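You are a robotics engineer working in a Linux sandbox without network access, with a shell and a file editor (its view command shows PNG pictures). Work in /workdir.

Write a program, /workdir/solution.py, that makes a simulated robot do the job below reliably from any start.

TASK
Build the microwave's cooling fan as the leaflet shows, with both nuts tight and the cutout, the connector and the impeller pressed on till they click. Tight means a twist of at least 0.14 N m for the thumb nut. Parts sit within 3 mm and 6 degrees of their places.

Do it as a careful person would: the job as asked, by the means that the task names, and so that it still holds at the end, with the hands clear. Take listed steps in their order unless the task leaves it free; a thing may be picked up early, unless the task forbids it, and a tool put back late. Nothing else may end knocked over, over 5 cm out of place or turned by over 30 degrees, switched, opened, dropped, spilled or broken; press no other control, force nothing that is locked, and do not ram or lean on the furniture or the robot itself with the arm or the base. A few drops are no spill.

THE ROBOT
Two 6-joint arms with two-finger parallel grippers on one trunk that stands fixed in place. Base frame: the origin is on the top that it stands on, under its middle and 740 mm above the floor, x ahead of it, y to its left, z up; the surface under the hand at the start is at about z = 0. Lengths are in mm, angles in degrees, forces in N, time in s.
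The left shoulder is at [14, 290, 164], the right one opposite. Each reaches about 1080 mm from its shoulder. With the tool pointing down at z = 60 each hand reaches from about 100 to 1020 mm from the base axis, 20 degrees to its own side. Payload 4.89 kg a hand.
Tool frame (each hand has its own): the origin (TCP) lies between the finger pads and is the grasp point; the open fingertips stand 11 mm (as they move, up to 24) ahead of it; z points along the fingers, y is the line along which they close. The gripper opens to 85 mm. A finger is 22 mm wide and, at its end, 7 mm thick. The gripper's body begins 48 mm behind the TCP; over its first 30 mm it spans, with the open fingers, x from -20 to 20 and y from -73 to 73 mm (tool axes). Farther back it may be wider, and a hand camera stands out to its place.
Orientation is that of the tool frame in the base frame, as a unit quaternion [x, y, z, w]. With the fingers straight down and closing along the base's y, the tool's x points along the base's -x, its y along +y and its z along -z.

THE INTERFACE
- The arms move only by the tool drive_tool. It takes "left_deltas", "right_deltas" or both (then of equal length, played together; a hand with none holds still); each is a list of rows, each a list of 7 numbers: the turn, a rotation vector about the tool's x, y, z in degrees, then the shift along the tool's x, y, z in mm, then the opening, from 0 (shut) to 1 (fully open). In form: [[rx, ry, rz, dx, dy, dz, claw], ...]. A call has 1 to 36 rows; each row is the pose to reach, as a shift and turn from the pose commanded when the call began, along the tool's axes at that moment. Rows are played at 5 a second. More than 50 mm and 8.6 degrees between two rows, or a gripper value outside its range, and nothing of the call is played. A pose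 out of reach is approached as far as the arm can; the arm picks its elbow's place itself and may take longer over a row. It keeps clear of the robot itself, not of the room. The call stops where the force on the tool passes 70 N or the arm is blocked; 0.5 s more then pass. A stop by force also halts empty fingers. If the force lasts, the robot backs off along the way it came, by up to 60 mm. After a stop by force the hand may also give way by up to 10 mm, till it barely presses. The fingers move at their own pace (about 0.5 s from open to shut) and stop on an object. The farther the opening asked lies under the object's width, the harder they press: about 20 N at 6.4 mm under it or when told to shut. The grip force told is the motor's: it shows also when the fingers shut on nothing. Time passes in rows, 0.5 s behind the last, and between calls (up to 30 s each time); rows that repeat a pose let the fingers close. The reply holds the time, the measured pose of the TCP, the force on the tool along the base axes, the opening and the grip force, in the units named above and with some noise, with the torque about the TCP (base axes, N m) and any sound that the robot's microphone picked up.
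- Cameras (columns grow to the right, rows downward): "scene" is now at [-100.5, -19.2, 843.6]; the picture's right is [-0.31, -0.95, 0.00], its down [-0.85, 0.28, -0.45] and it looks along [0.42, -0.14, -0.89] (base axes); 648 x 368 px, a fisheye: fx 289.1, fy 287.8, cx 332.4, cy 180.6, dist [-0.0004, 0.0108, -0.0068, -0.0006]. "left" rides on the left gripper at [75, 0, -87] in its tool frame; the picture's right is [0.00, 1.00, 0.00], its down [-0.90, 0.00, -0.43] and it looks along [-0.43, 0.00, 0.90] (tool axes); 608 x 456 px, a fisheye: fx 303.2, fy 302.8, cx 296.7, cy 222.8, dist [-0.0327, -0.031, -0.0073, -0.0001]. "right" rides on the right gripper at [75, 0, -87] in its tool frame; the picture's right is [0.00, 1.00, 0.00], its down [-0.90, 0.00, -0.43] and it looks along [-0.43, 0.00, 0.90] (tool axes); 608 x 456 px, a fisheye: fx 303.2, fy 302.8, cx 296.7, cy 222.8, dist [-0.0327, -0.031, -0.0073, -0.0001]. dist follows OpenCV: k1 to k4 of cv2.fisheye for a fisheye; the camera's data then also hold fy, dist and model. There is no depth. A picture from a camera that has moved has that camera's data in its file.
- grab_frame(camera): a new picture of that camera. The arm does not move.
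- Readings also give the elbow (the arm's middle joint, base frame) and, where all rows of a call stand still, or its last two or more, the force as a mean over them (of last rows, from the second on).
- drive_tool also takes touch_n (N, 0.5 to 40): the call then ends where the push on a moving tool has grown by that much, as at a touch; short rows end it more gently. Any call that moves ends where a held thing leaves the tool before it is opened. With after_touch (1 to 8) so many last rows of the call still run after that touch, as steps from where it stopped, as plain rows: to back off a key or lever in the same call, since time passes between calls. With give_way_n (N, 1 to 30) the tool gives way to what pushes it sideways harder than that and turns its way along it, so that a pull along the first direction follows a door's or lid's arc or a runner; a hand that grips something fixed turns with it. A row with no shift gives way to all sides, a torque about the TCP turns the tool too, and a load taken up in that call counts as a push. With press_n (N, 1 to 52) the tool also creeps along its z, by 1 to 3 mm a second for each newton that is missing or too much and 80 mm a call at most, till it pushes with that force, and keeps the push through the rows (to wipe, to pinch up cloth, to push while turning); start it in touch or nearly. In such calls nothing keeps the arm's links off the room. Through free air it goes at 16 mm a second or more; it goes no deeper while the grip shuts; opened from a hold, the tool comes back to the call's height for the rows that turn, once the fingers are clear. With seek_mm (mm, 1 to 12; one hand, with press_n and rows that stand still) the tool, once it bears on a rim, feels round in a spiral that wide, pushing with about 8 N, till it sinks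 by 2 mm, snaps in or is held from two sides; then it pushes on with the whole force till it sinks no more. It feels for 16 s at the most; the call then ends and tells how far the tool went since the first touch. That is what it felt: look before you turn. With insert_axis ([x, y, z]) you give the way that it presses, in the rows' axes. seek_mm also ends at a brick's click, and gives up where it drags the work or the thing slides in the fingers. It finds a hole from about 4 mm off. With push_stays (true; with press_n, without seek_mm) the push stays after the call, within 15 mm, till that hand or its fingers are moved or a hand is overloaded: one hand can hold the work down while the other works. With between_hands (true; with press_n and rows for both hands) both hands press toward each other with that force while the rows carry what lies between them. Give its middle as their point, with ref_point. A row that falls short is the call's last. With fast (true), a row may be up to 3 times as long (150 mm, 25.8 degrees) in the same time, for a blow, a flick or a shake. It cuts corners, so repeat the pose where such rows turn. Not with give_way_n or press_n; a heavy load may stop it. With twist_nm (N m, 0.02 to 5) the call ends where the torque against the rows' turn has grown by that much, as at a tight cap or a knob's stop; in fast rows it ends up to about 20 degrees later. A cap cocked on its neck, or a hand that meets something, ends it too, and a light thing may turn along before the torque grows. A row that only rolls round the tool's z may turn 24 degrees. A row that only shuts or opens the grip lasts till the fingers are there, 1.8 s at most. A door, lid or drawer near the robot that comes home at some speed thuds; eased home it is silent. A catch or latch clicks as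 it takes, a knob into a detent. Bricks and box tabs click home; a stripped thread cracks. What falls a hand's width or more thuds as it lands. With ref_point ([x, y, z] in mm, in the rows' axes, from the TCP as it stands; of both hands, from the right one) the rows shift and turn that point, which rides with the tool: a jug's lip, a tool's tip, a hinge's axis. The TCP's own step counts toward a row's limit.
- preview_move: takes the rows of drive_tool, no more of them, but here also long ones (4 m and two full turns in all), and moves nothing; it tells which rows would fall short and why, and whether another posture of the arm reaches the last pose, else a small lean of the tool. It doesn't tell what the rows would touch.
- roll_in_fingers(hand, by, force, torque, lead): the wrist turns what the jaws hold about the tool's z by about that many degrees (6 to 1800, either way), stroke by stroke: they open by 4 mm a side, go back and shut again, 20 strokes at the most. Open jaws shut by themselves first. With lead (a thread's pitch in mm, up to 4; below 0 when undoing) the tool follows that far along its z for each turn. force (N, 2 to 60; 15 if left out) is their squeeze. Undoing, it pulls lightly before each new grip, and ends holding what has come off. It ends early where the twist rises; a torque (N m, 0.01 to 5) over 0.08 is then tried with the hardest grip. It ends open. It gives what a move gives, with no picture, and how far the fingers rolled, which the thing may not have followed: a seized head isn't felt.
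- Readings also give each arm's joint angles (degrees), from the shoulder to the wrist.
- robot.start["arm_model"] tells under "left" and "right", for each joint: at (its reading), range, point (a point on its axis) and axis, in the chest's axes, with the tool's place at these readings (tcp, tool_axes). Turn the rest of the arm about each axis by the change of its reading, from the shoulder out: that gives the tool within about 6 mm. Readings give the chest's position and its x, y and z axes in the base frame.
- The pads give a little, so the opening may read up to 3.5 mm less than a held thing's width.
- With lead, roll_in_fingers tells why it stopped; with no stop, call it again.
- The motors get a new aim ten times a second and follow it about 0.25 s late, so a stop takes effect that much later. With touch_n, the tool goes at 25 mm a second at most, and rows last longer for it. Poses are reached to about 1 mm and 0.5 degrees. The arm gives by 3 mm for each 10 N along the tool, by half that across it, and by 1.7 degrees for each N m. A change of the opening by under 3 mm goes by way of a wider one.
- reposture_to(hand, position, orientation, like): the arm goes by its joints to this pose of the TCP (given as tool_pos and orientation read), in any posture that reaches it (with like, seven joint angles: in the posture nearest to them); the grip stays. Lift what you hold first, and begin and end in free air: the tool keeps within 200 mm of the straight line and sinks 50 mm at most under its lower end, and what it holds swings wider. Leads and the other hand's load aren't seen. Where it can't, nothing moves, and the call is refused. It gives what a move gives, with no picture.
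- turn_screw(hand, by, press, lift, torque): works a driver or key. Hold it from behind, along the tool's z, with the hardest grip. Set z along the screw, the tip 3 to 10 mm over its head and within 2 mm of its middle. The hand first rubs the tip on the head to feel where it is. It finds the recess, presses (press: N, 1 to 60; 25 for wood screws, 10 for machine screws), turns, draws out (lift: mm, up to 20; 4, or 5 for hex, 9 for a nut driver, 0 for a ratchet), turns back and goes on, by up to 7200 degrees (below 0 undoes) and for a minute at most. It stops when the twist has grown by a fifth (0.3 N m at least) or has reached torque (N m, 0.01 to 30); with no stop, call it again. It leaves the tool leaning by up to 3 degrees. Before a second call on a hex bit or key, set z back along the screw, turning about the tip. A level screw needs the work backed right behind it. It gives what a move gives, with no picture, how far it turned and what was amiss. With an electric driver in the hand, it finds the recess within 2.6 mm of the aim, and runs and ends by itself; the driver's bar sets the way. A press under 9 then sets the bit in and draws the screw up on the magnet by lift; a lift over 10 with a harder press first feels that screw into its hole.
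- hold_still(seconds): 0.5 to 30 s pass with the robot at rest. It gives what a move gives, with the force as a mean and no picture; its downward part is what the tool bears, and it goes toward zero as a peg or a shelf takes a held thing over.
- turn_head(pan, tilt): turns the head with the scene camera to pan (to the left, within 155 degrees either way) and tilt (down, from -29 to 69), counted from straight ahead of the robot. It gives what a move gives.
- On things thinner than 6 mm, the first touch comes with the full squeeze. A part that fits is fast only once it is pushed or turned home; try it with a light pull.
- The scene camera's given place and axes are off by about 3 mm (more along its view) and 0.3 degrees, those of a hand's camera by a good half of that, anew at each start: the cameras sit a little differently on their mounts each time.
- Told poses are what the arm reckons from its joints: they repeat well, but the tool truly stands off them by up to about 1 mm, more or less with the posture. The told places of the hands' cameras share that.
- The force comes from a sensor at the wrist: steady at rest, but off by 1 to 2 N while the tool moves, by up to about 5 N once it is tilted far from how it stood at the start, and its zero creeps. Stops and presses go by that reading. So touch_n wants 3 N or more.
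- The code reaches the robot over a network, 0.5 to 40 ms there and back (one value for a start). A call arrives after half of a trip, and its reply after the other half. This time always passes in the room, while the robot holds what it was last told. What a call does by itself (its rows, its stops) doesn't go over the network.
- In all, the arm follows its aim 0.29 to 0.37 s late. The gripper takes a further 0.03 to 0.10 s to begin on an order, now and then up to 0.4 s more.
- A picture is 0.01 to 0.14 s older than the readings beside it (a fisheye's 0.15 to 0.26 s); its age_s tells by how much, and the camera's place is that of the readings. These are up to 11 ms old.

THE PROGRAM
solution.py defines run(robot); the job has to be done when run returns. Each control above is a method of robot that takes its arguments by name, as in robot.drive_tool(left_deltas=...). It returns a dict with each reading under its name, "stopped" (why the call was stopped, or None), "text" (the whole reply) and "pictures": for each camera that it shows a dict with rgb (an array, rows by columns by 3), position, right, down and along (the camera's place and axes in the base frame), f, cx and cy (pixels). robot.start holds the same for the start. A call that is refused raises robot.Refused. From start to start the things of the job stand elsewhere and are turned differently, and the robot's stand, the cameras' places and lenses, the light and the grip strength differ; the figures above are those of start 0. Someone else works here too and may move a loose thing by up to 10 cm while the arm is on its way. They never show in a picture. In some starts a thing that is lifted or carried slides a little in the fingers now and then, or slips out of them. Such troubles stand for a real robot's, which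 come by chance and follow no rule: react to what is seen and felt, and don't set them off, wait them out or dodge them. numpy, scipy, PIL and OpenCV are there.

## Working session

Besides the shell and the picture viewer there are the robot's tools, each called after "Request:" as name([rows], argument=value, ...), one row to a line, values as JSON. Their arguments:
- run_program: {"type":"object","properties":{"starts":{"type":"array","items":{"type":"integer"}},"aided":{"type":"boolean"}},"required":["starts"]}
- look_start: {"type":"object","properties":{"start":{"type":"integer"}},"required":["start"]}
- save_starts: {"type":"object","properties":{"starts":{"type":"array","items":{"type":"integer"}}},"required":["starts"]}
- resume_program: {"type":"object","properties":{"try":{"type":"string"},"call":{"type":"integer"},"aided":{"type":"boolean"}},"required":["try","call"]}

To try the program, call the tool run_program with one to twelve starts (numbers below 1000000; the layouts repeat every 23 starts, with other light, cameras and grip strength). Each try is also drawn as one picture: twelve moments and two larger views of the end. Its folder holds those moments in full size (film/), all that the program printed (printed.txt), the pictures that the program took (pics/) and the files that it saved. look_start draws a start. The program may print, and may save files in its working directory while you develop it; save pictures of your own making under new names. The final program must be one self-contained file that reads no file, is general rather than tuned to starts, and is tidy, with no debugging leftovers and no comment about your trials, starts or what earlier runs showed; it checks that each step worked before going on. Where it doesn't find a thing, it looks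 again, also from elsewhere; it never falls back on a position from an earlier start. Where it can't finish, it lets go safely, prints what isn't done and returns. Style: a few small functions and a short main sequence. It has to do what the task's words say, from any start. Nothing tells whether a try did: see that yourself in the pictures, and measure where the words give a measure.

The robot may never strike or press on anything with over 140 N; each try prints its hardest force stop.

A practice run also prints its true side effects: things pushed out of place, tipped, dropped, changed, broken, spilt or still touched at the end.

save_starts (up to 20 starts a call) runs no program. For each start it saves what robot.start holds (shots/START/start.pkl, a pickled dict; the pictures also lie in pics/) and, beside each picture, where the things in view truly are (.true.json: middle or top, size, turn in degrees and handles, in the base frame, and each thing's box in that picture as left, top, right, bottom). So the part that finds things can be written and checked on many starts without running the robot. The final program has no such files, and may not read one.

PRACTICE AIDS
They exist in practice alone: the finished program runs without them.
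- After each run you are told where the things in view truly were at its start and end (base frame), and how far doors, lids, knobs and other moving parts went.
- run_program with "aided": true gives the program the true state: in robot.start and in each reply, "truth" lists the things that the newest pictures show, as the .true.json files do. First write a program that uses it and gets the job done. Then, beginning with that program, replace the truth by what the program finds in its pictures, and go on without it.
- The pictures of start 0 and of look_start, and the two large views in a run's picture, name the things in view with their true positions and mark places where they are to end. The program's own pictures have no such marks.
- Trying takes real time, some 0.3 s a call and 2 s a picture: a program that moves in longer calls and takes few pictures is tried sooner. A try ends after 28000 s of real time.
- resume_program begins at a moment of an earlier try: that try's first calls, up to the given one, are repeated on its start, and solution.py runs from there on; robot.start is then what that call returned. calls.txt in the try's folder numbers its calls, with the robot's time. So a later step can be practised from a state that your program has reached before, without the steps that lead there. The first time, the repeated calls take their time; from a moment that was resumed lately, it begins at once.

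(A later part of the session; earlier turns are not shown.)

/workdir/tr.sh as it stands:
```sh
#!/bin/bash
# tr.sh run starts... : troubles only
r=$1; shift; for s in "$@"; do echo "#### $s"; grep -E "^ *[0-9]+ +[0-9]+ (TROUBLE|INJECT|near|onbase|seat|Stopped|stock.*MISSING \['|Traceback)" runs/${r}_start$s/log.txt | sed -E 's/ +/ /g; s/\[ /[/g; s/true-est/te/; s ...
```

Request:
run_program(starts=[66,93,94,100,96,98,99,101,104,106], aided=true)

```text
start 66: the program ran to its end; ended at 1511 s after 710 calls; force stops 0; side effects: none; picture: runs/032_start66/film.png
truly, at the start (base frame, mm): stator middle [416.0, -142.0, 22.0], turned 99.0 degrees; rotor middle [209.0, 163.0, 38.0], turned 110.0 degrees; bearing bridge middle [299.0, 40.0, 4.0], turned 95.0 degrees; bronze bush middle [473.0, 105.0, 6.0], turned -85.0 degrees; bearing bridge middle [237.0, 282.0, 4.0], turned 120.0 degrees; bronze bush middle [133.0, -11.0, 6.0], turned -14.0 degrees; nylon spacer middle [480.0, -86.0, 6.0], turned -115.0 degrees; nylon spacer middle [383.0, -170.0, 6.0], turned -18.0 degrees; nylon spacer middle [138.0, 90.0, 6.0], turned 95.0 degrees; fan shroud middle [322.0, -556.0, 52.0], turned 92.0 degrees; thumb nut middle [214.0, 43.0, 8.0], turned 137.0 degrees; thumb nut middle [157.0, -276.0, 8.0], turned -135.0 degrees; thermal cutout middle [176.0, -434.0, 9.0], turned -64.0 degrees; motor connector middle [256.0, -366.0, 9.0], turned -155.0 degrees; impeller middle [190.0, -130.0, 21.0], turned -22.0 degrees; leaflet middle [645.0, 3.0, 133.0], turned -92.0 degrees
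truly, at the end (base frame, mm): stator middle [312.0, -120.0, 50.0], turned -90.0 degrees; rotor middle [294.0, -120.0, 60.0], turned 110.0 degrees; bearing bridge middle [295.0, -120.0, 24.0], turned 90.0 degrees; bronze bush middle [294.0, -119.0, 77.0], turned -90.0 degrees; bearing bridge middle [295.0, -120.0, 72.0], turned -90.0 degrees; nylon spacer middle [295.0, -90.0, 34.0], turned 102.0 degrees; nylon spacer middle [295.0, -90.0, 62.0], turned -106.0 degrees; fan shroud middle [322.0, -556.0, 52.0], turned 92.0 degrees; thumb nut middle [295.0, -90.0, 83.0], turned 92.0 degrees; thumb nut middle [295.0, -150.0, 83.0], turned 150.0 degrees; thermal cutout middle [176.0, -434.0, 9.0], turned -64.0 degrees; motor connector middle [375.0, -380.0, 7.0], turned -122.0 degrees; impeller middle [190.0, -130.0, 21.0], turned -22.0 degrees; motor lead middle [388.0, -310.0, 9.0]; peg stand middle [325.0, -395.0, 11.0], turned -90.0 degrees
too long

start 93: the program ran to its end; ended at 1137 s after 513 calls; force stops 0; side effects: none; picture: runs/032_start93/film.png
truly, at the start (base frame, mm): stator middle [186.0, 142.0, 17.0], turned 83.0 degrees; rotor middle [152.0, 27.0, 38.0], turned -126.0 degrees; bearing bridge middle [235.0, 229.0, 4.0], turned 178.0 degrees; bronze bush middle [409.0, -21.0, 6.0], turned -177.0 degrees; bearing bridge middle [119.0, 298.0, 4.0], turned 23.0 degrees; bronze bush middle [209.0, 288.0, 6.0], turned 43.0 degrees; nylon spacer middle [260.0, 319.0, 6.0], turned -24.0 degrees; nylon spacer middle [391.0, 315.0, 6.0], turned -77.0 degrees; nylon spacer middle [471.0, 174.0, 6.0], turned -50.0 degrees; fan shroud middle [255.0, -596.0, 52.0], turned 173.0 degrees; thumb nut middle [156.0, -262.0, 8.0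], turned 12.0 degrees; thumb nut middle [441.0, -84.0, 8.0], turned -36.0 degrees; thermal cutout middle [271.0, -284.0, 9.0], turned 46.0 degrees; motor connector middle [329.0, -354.0, 9.0], turned 144.0 degrees; impeller middle [227.0, -438.0, 30.0], turned -82.0 degrees; leaflet middle [611.0, -69.0, 133.0], turned -96.0 degrees
truly, at the end (base frame, mm): stator middle [313.0, -119.0, 50.0], turned -89.0 degrees; rotor middle [295.0, -121.0, 60.0], turned -130.0 degrees; bearing bridge middle [90.0, 341.0, 4.0], turned -76.0 degrees; bronze bush middle [209.0, 288.0, 6.0], turned 43.0 degrees; fan shroud middle [255.0, -596.0, 52.0], turned 173.0 degrees; thumb nut middle [156.0, -262.0, 8.0], turned 12.0 degrees; thumb nut middle [441.0, -84.0, 8.0], turned -36.0 degrees; thermal cutout middle [271.0, -284.0, 9.0], turned 46.0 degrees; motor connector middle [329.0, -354.0, 9.0], turned 144.0 degrees; impeller middle [227.0, -438.0, 30.0], turned -82.0 degrees
Stopped: a bearing bridge cannot be reached. Not done: the upper bridge, the upper bush, the left thumb nut, the right thumb nut, the connector, the cutout, the impeller, the shroud.

start 94: the program ran to its end; ended at 1037 s after 601 calls; force stops 0; side effects: none; picture: runs/032_start94/film.png
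truly, at the start (base frame, mm): stator middle [295.0, 414.0, 17.0], turned -34.0 degrees; rotor middle [356.0, 330.0, 38.0], turned 106.0 degrees; bearing bridge middle [115.0, 38.0, 4.0], turned 69.0 degrees; bronze bush middle [497.0, 459.0, 6.0], turned -67.0 degrees; bearing bridge middle [88.0, 302.0, 4.0], turned 165.0 degrees; bronze bush middle [269.0, 257.0, 6.0], turned -141.0 degrees; nylon spacer middle [465.0, 138.0, 6.0], turned 112.0 degrees; nylon spacer middle [156.0, -42.0, 6.0], turned 55.0 degrees; nylon spacer middle [235.0, 293.0, 6.0], turned 148.0 degrees; nylon spacer middle [297.0, 309.0, 6.0], turned -131.0 degrees; fan shroud middle [245.0, -224.0, 51.0], turned -114.0 degrees; thumb nut middle [254.0, -103.0, 8.0], turned -89.0 degrees; thumb nut middle [114.0, 145.0, 8.0], turned -114.0 degrees; thermal cutout middle [410.0, -174.0, 9.0], turned 120.0 degrees; motor connector middle [373.0, -124.0, 9.0], turned 106.0 degrees; impeller middle [423.0, 70.0, 20.0], turned 31.0 degrees
truly, at the end (base frame, mm): stator middle [312.0, 80.0, 50.0], turned -91.0 degrees; bearing bridge middle [294.0, 80.0, 24.0], turned 90.0 degrees; bearing bridge middle [295.0, 80.0, 72.0], turned -90.0 degrees; nylon spacer middle [295.0, 110.0, 62.0], turned -135.0 degrees; fan shroud middle [288.0, 80.0, 72.0], turned -90.0 degrees; thumb nut middle [295.0, 50.0, 83.0], turned -128.0 degrees; thumb nut middle [295.0, 110.0, 83.0], turned -174.0 degrees; motor connector middle [336.0, 68.0, 73.0], turned -90.0 degrees; impeller middle [293.0, 81.0, 106.0], turned 144.0 degrees

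start 100: the program ran to its end; ended at 945 s after 545 calls; force stops 0; side effects: none; picture: runs/032_start100/film.png
truly, at the start (base frame, mm): stator middle [169.0, 151.0, 17.0], turned -4.0 degrees; rotor middle [333.0, 260.0, 48.0], turned -120.0 degrees; bearing bridge middle [166.0, 64.0, 4.0], turned -2.0 degrees; bronze bush middle [266.0, 368.0, 6.0], turned 21.0 degrees; bearing bridge middle [104.0, 198.0, 4.0], turned 103.0 degrees; bronze bush middle [161.0, 19.0, 6.0], turned 117.0 degrees; nylon spacer middle [177.0, -59.0, 6.0], turned -142.0 degrees; nylon spacer middle [244.0, 213.0, 6.0], turned -12.0 degrees; nylon spacer middle [274.0, 199.0, 6.0], turned 174.0 degrees; nylon spacer middle [504.0, 80.0, 6.0], turned 156.0 degrees; fan shroud middle [230.0, -515.0, 52.0], turned 43.0 degrees; thumb nut middle [85.0, -319.0, 8.0], turned 95.0 degrees; thumb nut middle [136.0, -134.0, 8.0], turned 67.0 degrees; thermal cutout middle [410.0, -405.0, 9.0], turned -27.0 degrees; motor connector middle [351.0, -248.0, 9.0], turned -131.0 degrees; impeller middle [421.0, -26.0, 20.0], turned 95.0 degrees
truly, at the end (base frame, mm): stator middle [313.0, -70.0, 50.0], turned -90.0 degrees; rotor middle [295.0, -71.0, 60.0], turned -120.0 degrees; bronze bush middle [295.0, -70.0, 77.0], turned 82.0 degrees; bearing bridge middle [295.0, -70.0, 72.0], turned 90.0 degrees; fan shroud middle [298.0, -65.0, 72.0], turned 150.0 degrees; thumb nut middle [295.0, -100.0, 83.0], turned -104.0 degrees; thumb nut middle [295.0, -40.0, 83.0], turned 14.0 degrees; thermal cutout middle [336.0, -59.0, 73.0], turned 89.0 degrees; motor connector middle [336.0, -82.0, 73.0], turned -91.0 degrees; impeller middle [296.0, -69.0, 106.0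], turned 72.0 degrees

start 96: the program ran to its end; ended at 925 s after 541 calls; force stops 0; side effects: none; picture: runs/032_start96/film.png
truly, at the start (base frame, mm): stator middle [269.0, 111.0, 17.0], turned -20.0 degrees; rotor middle [172.0, 172.0, 38.0], turned -67.0 degrees; bearing bridge middle [271.0, 182.0, 4.0], turned 9.0 degrees; bronze bush middle [158.0, -119.0, 6.0], turned 55.0 degrees; bearing bridge middle [165.0, 351.0, 4.0], turned -177.0 degrees; bronze bush middle [141.0, 296.0, 6.0], turned 90.0 degrees; nylon spacer middle [109.0, -72.0, 6.0], turned 83.0 degrees; nylon spacer middle [175.0, -23.0, 6.0], turned 133.0 degrees; nylon spacer middle [334.0, 252.0, 6.0], turned -171.0 degrees; nylon spacer middle [136.0, 231.0, 6.0], turned -5.0 degrees; fan shroud middle [445.0, -591.0, 52.0], turned 147.0 degrees; thumb nut middle [59.0, -171.0, 8.0], turned -122.0 degrees; thumb nut middle [197.0, -286.0, 8.0], turned 148.0 degrees; thermal cutout middle [243.0, -254.0, 9.0], turned 30.0 degrees; motor connector middle [373.0, -323.0, 9.0], turned 45.0 degrees; impeller middle [409.0, -72.0, 21.0], turned 133.0 degrees
truly, at the end (base frame, mm): stator middle [312.0, -119.0, 50.0], turned -89.0 degrees; rotor middle [305.0, 38.0, 15.0], turned -42.0 degrees; bearing bridge middle [295.0, -120.0, 24.0], turned -90.0 degrees; bearing bridge middle [165.0, 351.0, 4.0], turned -177.0 degrees; bronze bush middle [141.0, 296.0, 6.0], turned 90.0 degrees; nylon spacer middle [295.0, -150.0, 34.0], turned 94.0 degrees; nylon spacer middle [295.0, -90.0, 34.0], turned 128.0 degrees; nylon spacer middle [136.0, 231.0, 6.0], turned -5.0 degrees; fan shroud middle [445.0, -591.0, 52.0], turned 147.0 degrees; thumb nut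 middle [59.0, -171.0, 8.0], turned -122.0 degrees; thumb nut middle [197.0, -286.0, 8.0], turned 148.0 degrees; thermal cutout middle [243.0, -254.0, 9.0], turned 30.0 degrees; motor connector middle [373.0, -323.0, 9.0], turned 45.0 degrees; impeller middle [438.0, 361.0, 20.0], turned 145.0 degrees
Stopped: the fingers did not get hold of a rotor. Not done: the rotor, the upper left spacer, the upper right spacer, the upper bridge, the upper bush, the left thumb nut, the right thumb nut, the connector, the cutout, the impeller, the shroud.

start 98: the program ran to its end; ended at 844 s after 494 calls; force stops 0; side effects: none; picture: runs/032_start98/film.png
truly, at the start (base frame, mm): stator middle [466.0, 298.0, 24.0], turned -174.0 degrees; rotor middle [166.0, 269.0, 38.0], turned 163.0 degrees; bearing bridge middle [467.0, 154.0, 4.0], turned -139.0 degrees; bronze bush middle [269.0, 410.0, 6.0], turned -134.0 degrees; bearing bridge middle [190.0, 195.0, 4.0], turned 45.0 degrees; bronze bush middle [401.0, 155.0, 6.0], turned 128.0 degrees; nylon spacer middle [238.0, 267.0, 6.0], turned 27.0 degrees; nylon spacer middle [356.0, 454.0, 6.0], turned 91.0 degrees; nylon spacer middle [307.0, 424.0, 6.0], turned 108.0 degrees; nylon spacer middle [324.0, 522.0, 6.0], turned 17.0 degrees; fan shroud middle [421.0, -326.0, 52.0], turned 169.0 degrees; thumb nut middle [130.0, 93.0, 8.0], turned 52.0 degrees; thumb nut middle [217.0, -69.0, 8.0], turned -131.0 degrees; thermal cutout middle [322.0, -68.0, 9.0], turned 95.0 degrees; motor connector middle [373.0, -123.0, 9.0], turned 27.0 degrees; impeller middle [96.0, -215.0, 20.0], turned -53.0 degrees
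truly, at the end (base frame, mm): stator middle [313.0, 80.0, 50.0], turned -90.0 degrees; rotor middle [296.0, 80.0, 60.0], turned 172.0 degrees; bearing bridge middle [295.0, 80.0, 24.0], turned -90.0 degrees; bronze bush middle [295.0, 80.0, 77.0], turned -120.0 degrees; bearing bridge middle [295.0, 80.0, 72.0], turned 90.0 degrees; nylon spacer middle [295.0, 110.0, 62.0], turned 108.0 degrees; fan shroud middle [298.0, 85.0, 72.0], turned 150.0 degrees; thumb nut middle [295.0, 110.0, 83.0], turned 10.0 degrees; thumb nut middle [295.0, 50.0, 83.0], turned -175.0 degrees; thermal cutout middle [336.0, 92.0, 73.0], turned 90.0 degrees; motor connector middle [336.0, 69.0, 73.0], turned -90.0 degrees; impeller middle [296.0, 78.0, 106.0], turned -72.0 degrees

start 99: the program ran to its end; ended at 1074 s after 643 calls; force stops 0; side effects: none; picture: runs/032_start99/film.png
truly, at the start (base frame, mm): stator middle [233.0, 398.0, 17.0], turned 115.0 degrees; rotor middle [404.0, 293.0, 38.0], turned -73.0 degrees; bearing bridge middle [225.0, 103.0, 4.0], turned 58.0 degrees; bronze bush middle [180.0, 292.0, 6.0], turned -73.0 degrees; bearing bridge middle [239.0, 223.0, 4.0], turned 95.0 degrees; bronze bush middle [170.0, 29.0, 6.0], turned -133.0 degrees; nylon spacer middle [182.0, 431.0, 6.0], turned 15.0 degrees; nylon spacer middle [287.0, 242.0, 6.0], turned -118.0 degrees; nylon spacer middle [565.0, 140.0, 6.0], turned -13.0 degrees; fan shroud middle [309.0, -559.0, 52.0], turned 83.0 degrees; thumb nut middle [263.0, -278.0, 8.0], turned 13.0 degrees; thermal cutout middle [340.0, -253.0, 9.0], turned -108.0 degrees; motor connector middle [221.0, -204.0, 9.0], turned -44.0 degrees; impeller middle [449.0, -405.0, 20.0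], turned 102.0 degrees; leaflet middle [632.0, -103.0, 133.0], turned -96.0 degrees; motor rest middle [384.0, 177.0, 13.0], turned -94.0 degrees
truly, at the end (base frame, mm): stator middle [312.0, -70.0, 50.0], turned -90.0 degrees; rotor middle [295.0, -70.0, 60.0], turned -83.0 degrees; bronze bush middle [295.0, -70.0, 77.0], turned -70.0 degrees; bearing bridge middle [295.0, -70.0, 72.0], turned 90.0 degrees; fan shroud middle [299.0, -65.0, 72.0], turned 150.0 degrees; thumb nut middle [295.0, -100.0, 83.0], turned -31.0 degrees; thumb nut middle [295.0, -40.0, 83.0], turned 81.0 degrees; thermal cutout middle [336.0, -59.0, 73.0], turned -90.0 degrees; motor connector middle [336.0, -82.0, 73.0], turned -90.0 degrees; impeller middle [293.0, -69.0, 106.0], turned 144.0 degrees

start 101: the program ran to its end; ended at 1008 s after 555 calls; force stops 0; side effects: none; picture: runs/032_start101/film.png
truly, at the start (base frame, mm): stator middle [130.0, 195.0, 17.0], turned 173.0 degrees; rotor middle [235.0, 114.0, 38.0], turned 124.0 degrees; bearing bridge middle [195.0, -234.0, 4.0], turned -5.0 degrees; bronze bush middle [418.0, -124.0, 6.0], turned -7.0 degrees; bearing bridge middle [161.0, -26.0, 4.0], turned -32.0 degrees; bronze bush middle [329.0, 339.0, 6.0], turned -68.0 degrees; nylon spacer middle [359.0, 273.0, 6.0], turned 46.0 degrees; nylon spacer middle [149.0, 330.0, 6.0], turned -109.0 degrees; nylon spacer middle [223.0, 213.0, 6.0], turned -166.0 degrees; nylon spacer middle [384.0, -8.0, 6.0], turned 63.0 degrees; fan shroud middle [302.0, -550.0, 52.0], turned -46.0 degrees; thumb nut middle [45.0, -236.0, 8.0], turned 82.0 degrees; thumb nut middle [92.0, -127.0, 8.0], turned 45.0 degrees; thermal cutout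 middle [160.0, -152.0, 9.0], turned 40.0 degrees; motor connector middle [411.0, -301.0, 9.0], turned -42.0 degrees; impeller middle [241.0, -310.0, 20.0], turned 96.0 degrees
truly, at the end (base frame, mm): stator middle [313.0, -120.0, 50.0], turned -90.0 degrees; rotor middle [295.0, -121.0, 60.0], turned 116.0 degrees; bearing bridge middle [295.0, -120.0, 72.0], turned 90.0 degrees; bronze bush middle [295.0, -120.0, 77.0], turned -60.0 degrees; nylon spacer middle [295.0, -150.0, 62.0], turned -141.0 degrees; nylon spacer middle [295.0, -90.0, 62.0], turned -174.0 degrees; fan shroud middle [298.0, -125.0, 72.0], turned 30.0 degrees; thumb nut middle [295.0, -150.0, 83.0], turned -71.0 degrees; thumb nut middle [295.0, -90.0, 83.0], turned -31.0 degrees; thermal cutout middle [336.0, -109.0, 73.0], turned 91.0 degrees; motor connector middle [336.0, -132.0, 73.0], turned -90.0 degrees; impeller middle [294.0, -120.0, 106.0], turned 144.0 degrees

start 104: the program ran to its end; ended at 953 s after 554 calls; force stops 0; side effects: none; picture: runs/032_start104/film.png
truly, at the start (base frame, mm): stator middle [333.0, 222.0, 17.0], turned -40.0 degrees; rotor middle [288.0, 84.0, 38.0], turned -143.0 degrees; bearing bridge middle [77.0, -166.0, 4.0], turned -148.0 degrees; bronze bush middle [182.0, 156.0, 6.0], turned 95.0 degrees; bearing bridge middle [138.0, 45.0, 4.0], turned -170.0 degrees; bronze bush middle [237.0, -101.0, 6.0], turned -39.0 degrees; nylon spacer middle [412.0, -244.0, 6.0], turned 70.0 degrees; nylon spacer middle [191.0, -332.0, 6.0], turned 59.0 degrees; nylon spacer middle [432.0, -159.0, 6.0], turned 162.0 degrees; fan shroud middle [130.0, -670.0, 52.0], turned 80.0 degrees; thumb nut middle [155.0, -226.0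, 8.0], turned 18.0 degrees; thumb nut middle [409.0, -286.0, 8.0], turned -47.0 degrees; thermal cutout middle [192.0, -427.0, 9.0], turned -69.0 degrees; motor connector middle [373.0, -424.0, 9.0], turned -34.0 degrees; impeller middle [372.0, -516.0, 20.0], turned -145.0 degrees; leaflet middle [585.0, -112.0, 133.0], turned -94.0 degrees
truly, at the end (base frame, mm): stator middle [312.0, -220.0, 50.0], turned -90.0 degrees; bronze bush middle [295.0, -220.0, 77.0], turned 91.0 degrees; bearing bridge middle [294.0, -220.0, 24.0], turned -90.0 degrees; fan shroud middle [298.0, -214.0, 72.0], turned 150.0 degrees; thumb nut middle [295.0, -250.0, 83.0], turned -63.0 degrees; thermal cutout middle [336.0, -209.0, 73.0], turned -91.0 degrees; impeller middle [294.0, -221.0, 106.0], turned -144.0 degrees

start 106: the program ran to its end; ended at 879 s after 508 calls; force stops 0; side effects: none; picture: runs/032_start106/film.png
truly, at the start (base frame, mm): stator middle [506.0, 421.0, 17.0], turned 179.0 degrees; rotor middle [234.0, 443.0, 38.0], turned 110.0 degrees; bearing bridge middle [92.0, 83.0, 4.0], turned 11.0 degrees; bronze bush middle [301.0, 569.0, 6.0], turned -152.0 degrees; bearing bridge middle [105.0, 253.0, 4.0], turned 152.0 degrees; bronze bush middle [251.0, 537.0, 6.0], turned -173.0 degrees; nylon spacer middle [455.0, 33.0, 6.0], turned 168.0 degrees; nylon spacer middle [317.0, 213.0, 6.0], turned 142.0 degrees; nylon spacer middle [283.0, 489.0, 6.0], turned 176.0 degrees; fan shroud middle [243.0, -426.0, 52.0], turned -111.0 degrees; thumb nut middle [404.0, 172.0, 8.0], turned -157.0 degrees; thumb nut middle [251.0, -159.0, 8.0], turned -133.0 degrees; thermal cutout middle [411.0, -189.0, 9.0], turned -113.0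 degrees; motor connector middle [454.0, 132.0, 9.0], turned -106.0 degrees; impeller middle [172.0, -44.0, 20.0], turned -46.0 degrees; leaflet middle [599.0, -43.0, 133.0], turned -85.0 degrees
truly, at the end (base frame, mm): stator middle [312.0, 80.0, 50.0], turned -89.0 degrees; bearing bridge middle [295.0, 80.0, 72.0], turned 90.0 degrees; fan shroud middle [298.0, 86.0, 72.0], turned 150.0 degrees; thumb nut middle [295.0, 110.0, 83.0], turned 145.0 degrees; thermal cutout middle [336.0, 92.0, 73.0], turned -90.0 degrees; impeller middle [297.0, 80.0, 106.0], turned 0.0 degrees
```

```bash
cd /workdir; N=8 ./tr.sh 032 93 96 94 100 98 99 101 104 106 | head -50; sed -n '/= the connector/,$p' runs/032_start66/log.txt | sed -E 's/ +/ /g; s/\[ /[/g' | cut -c1-200 | head -22
```

```text
#### 93
 267 471 TROUBLE the fingers did not get hold of a bridge
 280 493 TROUBLE the fingers did not get hold of a bridge
 292 513 TROUBLE the fingers did not get hold of a bridge
 300 522 TROUBLE a bridge is not where it was
 349 630 near [118. 315. 4.] [] TRUTH []
 362 651 TROUBLE the fingers did not get hold of a bridge
 363 651 TROUBLE a bridge cannot be reached
 373 667 near [92. 329. 4.] [('bridge', '[90.4 340.2 -0. ] y15 t0.0', 1.21, 'te [-0.4 0.8 0. ] tilt 0 dyaw -1')] TRUTH []
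#### 96
 242 399 TROUBLE a rotor has slipped from the fingers
 252 419 near [295. -118. 139.] [('rotor', '[278.9 10.4 12. ] y47 t87.3', 1.31, 'te [0.4 -0.4 1.2] tilt 90')] TRUTH []
 264 446 TROUBLE the fingers did not get hold of a rotor
 281 471 TROUBLE the fingers did not get hold of a rotor
 291 483 TROUBLE the fingers did not get hold of a rotor
 349 595 TROUBLE the fingers did not get hold of a rotor
 366 619 TROUBLE the fingers did not get hold of a rotor
 376 631 TROUBLE the fingers did not get hold of a rotor
#### 94
 288 458 TROUBLE a bridge has slipped from the fingers
 298 472 near [96. 290. 15.] [('bridge', '[99.8 303.3 -0. ] y45 t0.0', 1.44, 'te [-0.8 0.7 0. ] tilt 0 dyaw -0')] TRUTH []
 529 928 TROUBLE the impeller has turned in the fingers
#### 100
 226 387 TROUBLE the fingers did not get hold of a spacer
 233 396 TROUBLE a spacer is not where it was
 243 410 near [244. 212. 6.] [('spacer', '[269.3 284.5 -0. ] y-0 t0.0', 1.6, 'te [-0.3 0.5 0.2] tilt 0')] TRUTH []
#### 98
#### 99
 147 268 TROUBLE a spacer is not where it was
 157 283 near [287. 241. 6.] [('spacer', '[284.8 158.8 -0. ] y-0 t0.0', 1.63, 'te [0.2 1.2 0.2] tilt 0')] TRUTH []
 351 561 TROUBLE a nut has slipped from the fingers
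 361 574 near [134. -160. 22.] [('nut', '[125.7 -150.8 -0. ] y-0 t0.0', 1.43, 'te [0.3 -1.2 1.5] tilt 51')] TRUTH []
 374 595 TROUBLE the fingers did not get hold of a nut
 381 602 TROUBLE a nut lies otherwise than it seemed
 415 645 near [440. -200. 14.] [('nut', '[439.5 -201. -0. ] y0 t0.0', 1.55, 'te [0.5 1. 0.5] tilt 0')] TRUTH []
#### 101
 98 221 TROUBLE a bush is not where it was
 108 234 near [419. -122. 6.] [('bush', '[397.8 -67.2 0. ] y-0 t0.0', 1.59, 'te [0.2 -0.8 0.2] tilt 0')] TRUTH []
#### 104
#### 106
 462 863 ===== the connector
 465 863 PV {"r:robot's body": 2}
 465 863 plan 0s connector 23.5 right w 13 33 [262.7 -369.4 33.6] y-40 t30.0 | [341.3 -132.2 97.6] y-0 t30.0
 472 873 seen connector [257.2 -365.2 0. ] y-66 t0.0 d [-0.9 0.2 -0. ] sh 0.74 0.67 true-est [-1.2 -0.8 0.4] tilt 0 dyaw 1
 475 878 shut 13.2 [262.1 -369.1 34.5] y-41 t29.6
 480 884 sight d [1.1 -0.2 -0.2] [0.1 -0.8 0. ] sh 0.66 base [0.4 0. ] true-est [1.5 -0.5 0.5] tilt 5 dyaw -0
 483 887 lower [-0. 0.1 7.3]
 484 888 press 7 [0.5 -0.6 -1.6] [-1.1, -4.6, 6.1] None
 485 905 > the right went: [1.3, 0.2, 0.5]
 485 905 press 7 [1.1 0.5 0.7] [0.6, -3.8, 4.0] None
 488 907 sight d [-1.1 -0. -0. ] [-0. -0.2 -0.1] sh 0.53 base [0.3 -0. ] true-est [0.6 -0.4 1.2] tilt 6 dyaw -0
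 491 910 lower [0.1 -0.2 6.1]
 492 912 press 7 [-0.4 -0.5 -0.4] [0.2, -4.3, 5.9] None
 493 926 > the right went: [-0.4, -0.7, -5.8] / stopped in row 3 (right hand): sank
 493 926 press 7 [-0.1 -0.5 -5.7] [-0.5, -2.4, 1.4] None
 494 927 press 15 [0.1 0.2 -0.6] [-3.8, -2.6, 16.4] None
 495 929 press 22 [0.2 0.2 -0.1] [-5.7, -2.9, 23.1] None
 496 930 press 26 [0.1 0. -0.1] [-6.6, -3.5, 26.8] None
 496 930 TROUBLE the motor connector has not clicked
 500 936 lower [0.5 0.3 0.7]
 512 952 near [257. -365. 8.] [('connector', '[57.3 -135.1 -0. ] y-62 t0.0', 1.18, 'true-est [207.7 -228.9 1.4] tilt 44 dyaw 40')] TRUTH []
 524 997 onbase 43s motor connector [] TRUTH [([265.0, -364.0, 10.0], 44)]
```

```bash
cd /workdir; ls; wc -l src/*.py
```

```text
__pycache__
base0.py
cov.py
cv.py
dev.py
dev2.py
dev3.py
dev4.py
ds
e1.py
e10.py
e11.py
e12.py
e13.py
e14.py
e15.py
e16.py
e17.py
e18.py
e19.py
e2.py
e20.py
e21.py
e22.py
e23.py
e24.py
e25.py
e26.py
e27.py
e28.py
e29.py
e3.py
e4.py
e5.py
e6.py
e7.py
e8.py
e9.py
ed1.py
ed2.py
ed3.py
ed4.py
eng0.py
fits
inject.txt
lg.sh
m1.pkl
m1.py
m1b.pkl
m2.py
m3.py
mk.sh
nuts.pkl
o1.txt
o2.txt
off.py
old
p1.py
p2.py
pf.py
pic.py
pics
prep.py
runs
shots
sm.py
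solution.py
src
src_028
src_030
st
start0
sub.py
sv
t.py
t1.py
t2.py
t3.py
t4.py
t5.py
tab.py
tab2.py
tr.sh
v
v1.py
w1.py
   60 src/a_geom.py
  271 src/b_edges.py
  152 src/c_parts.py
  230 src/d_find.py
  241 src/e_hand.py
   71 src/f_plan.py
  143 src/g_bench.py
  368 src/h_work.py
 1536 total
```

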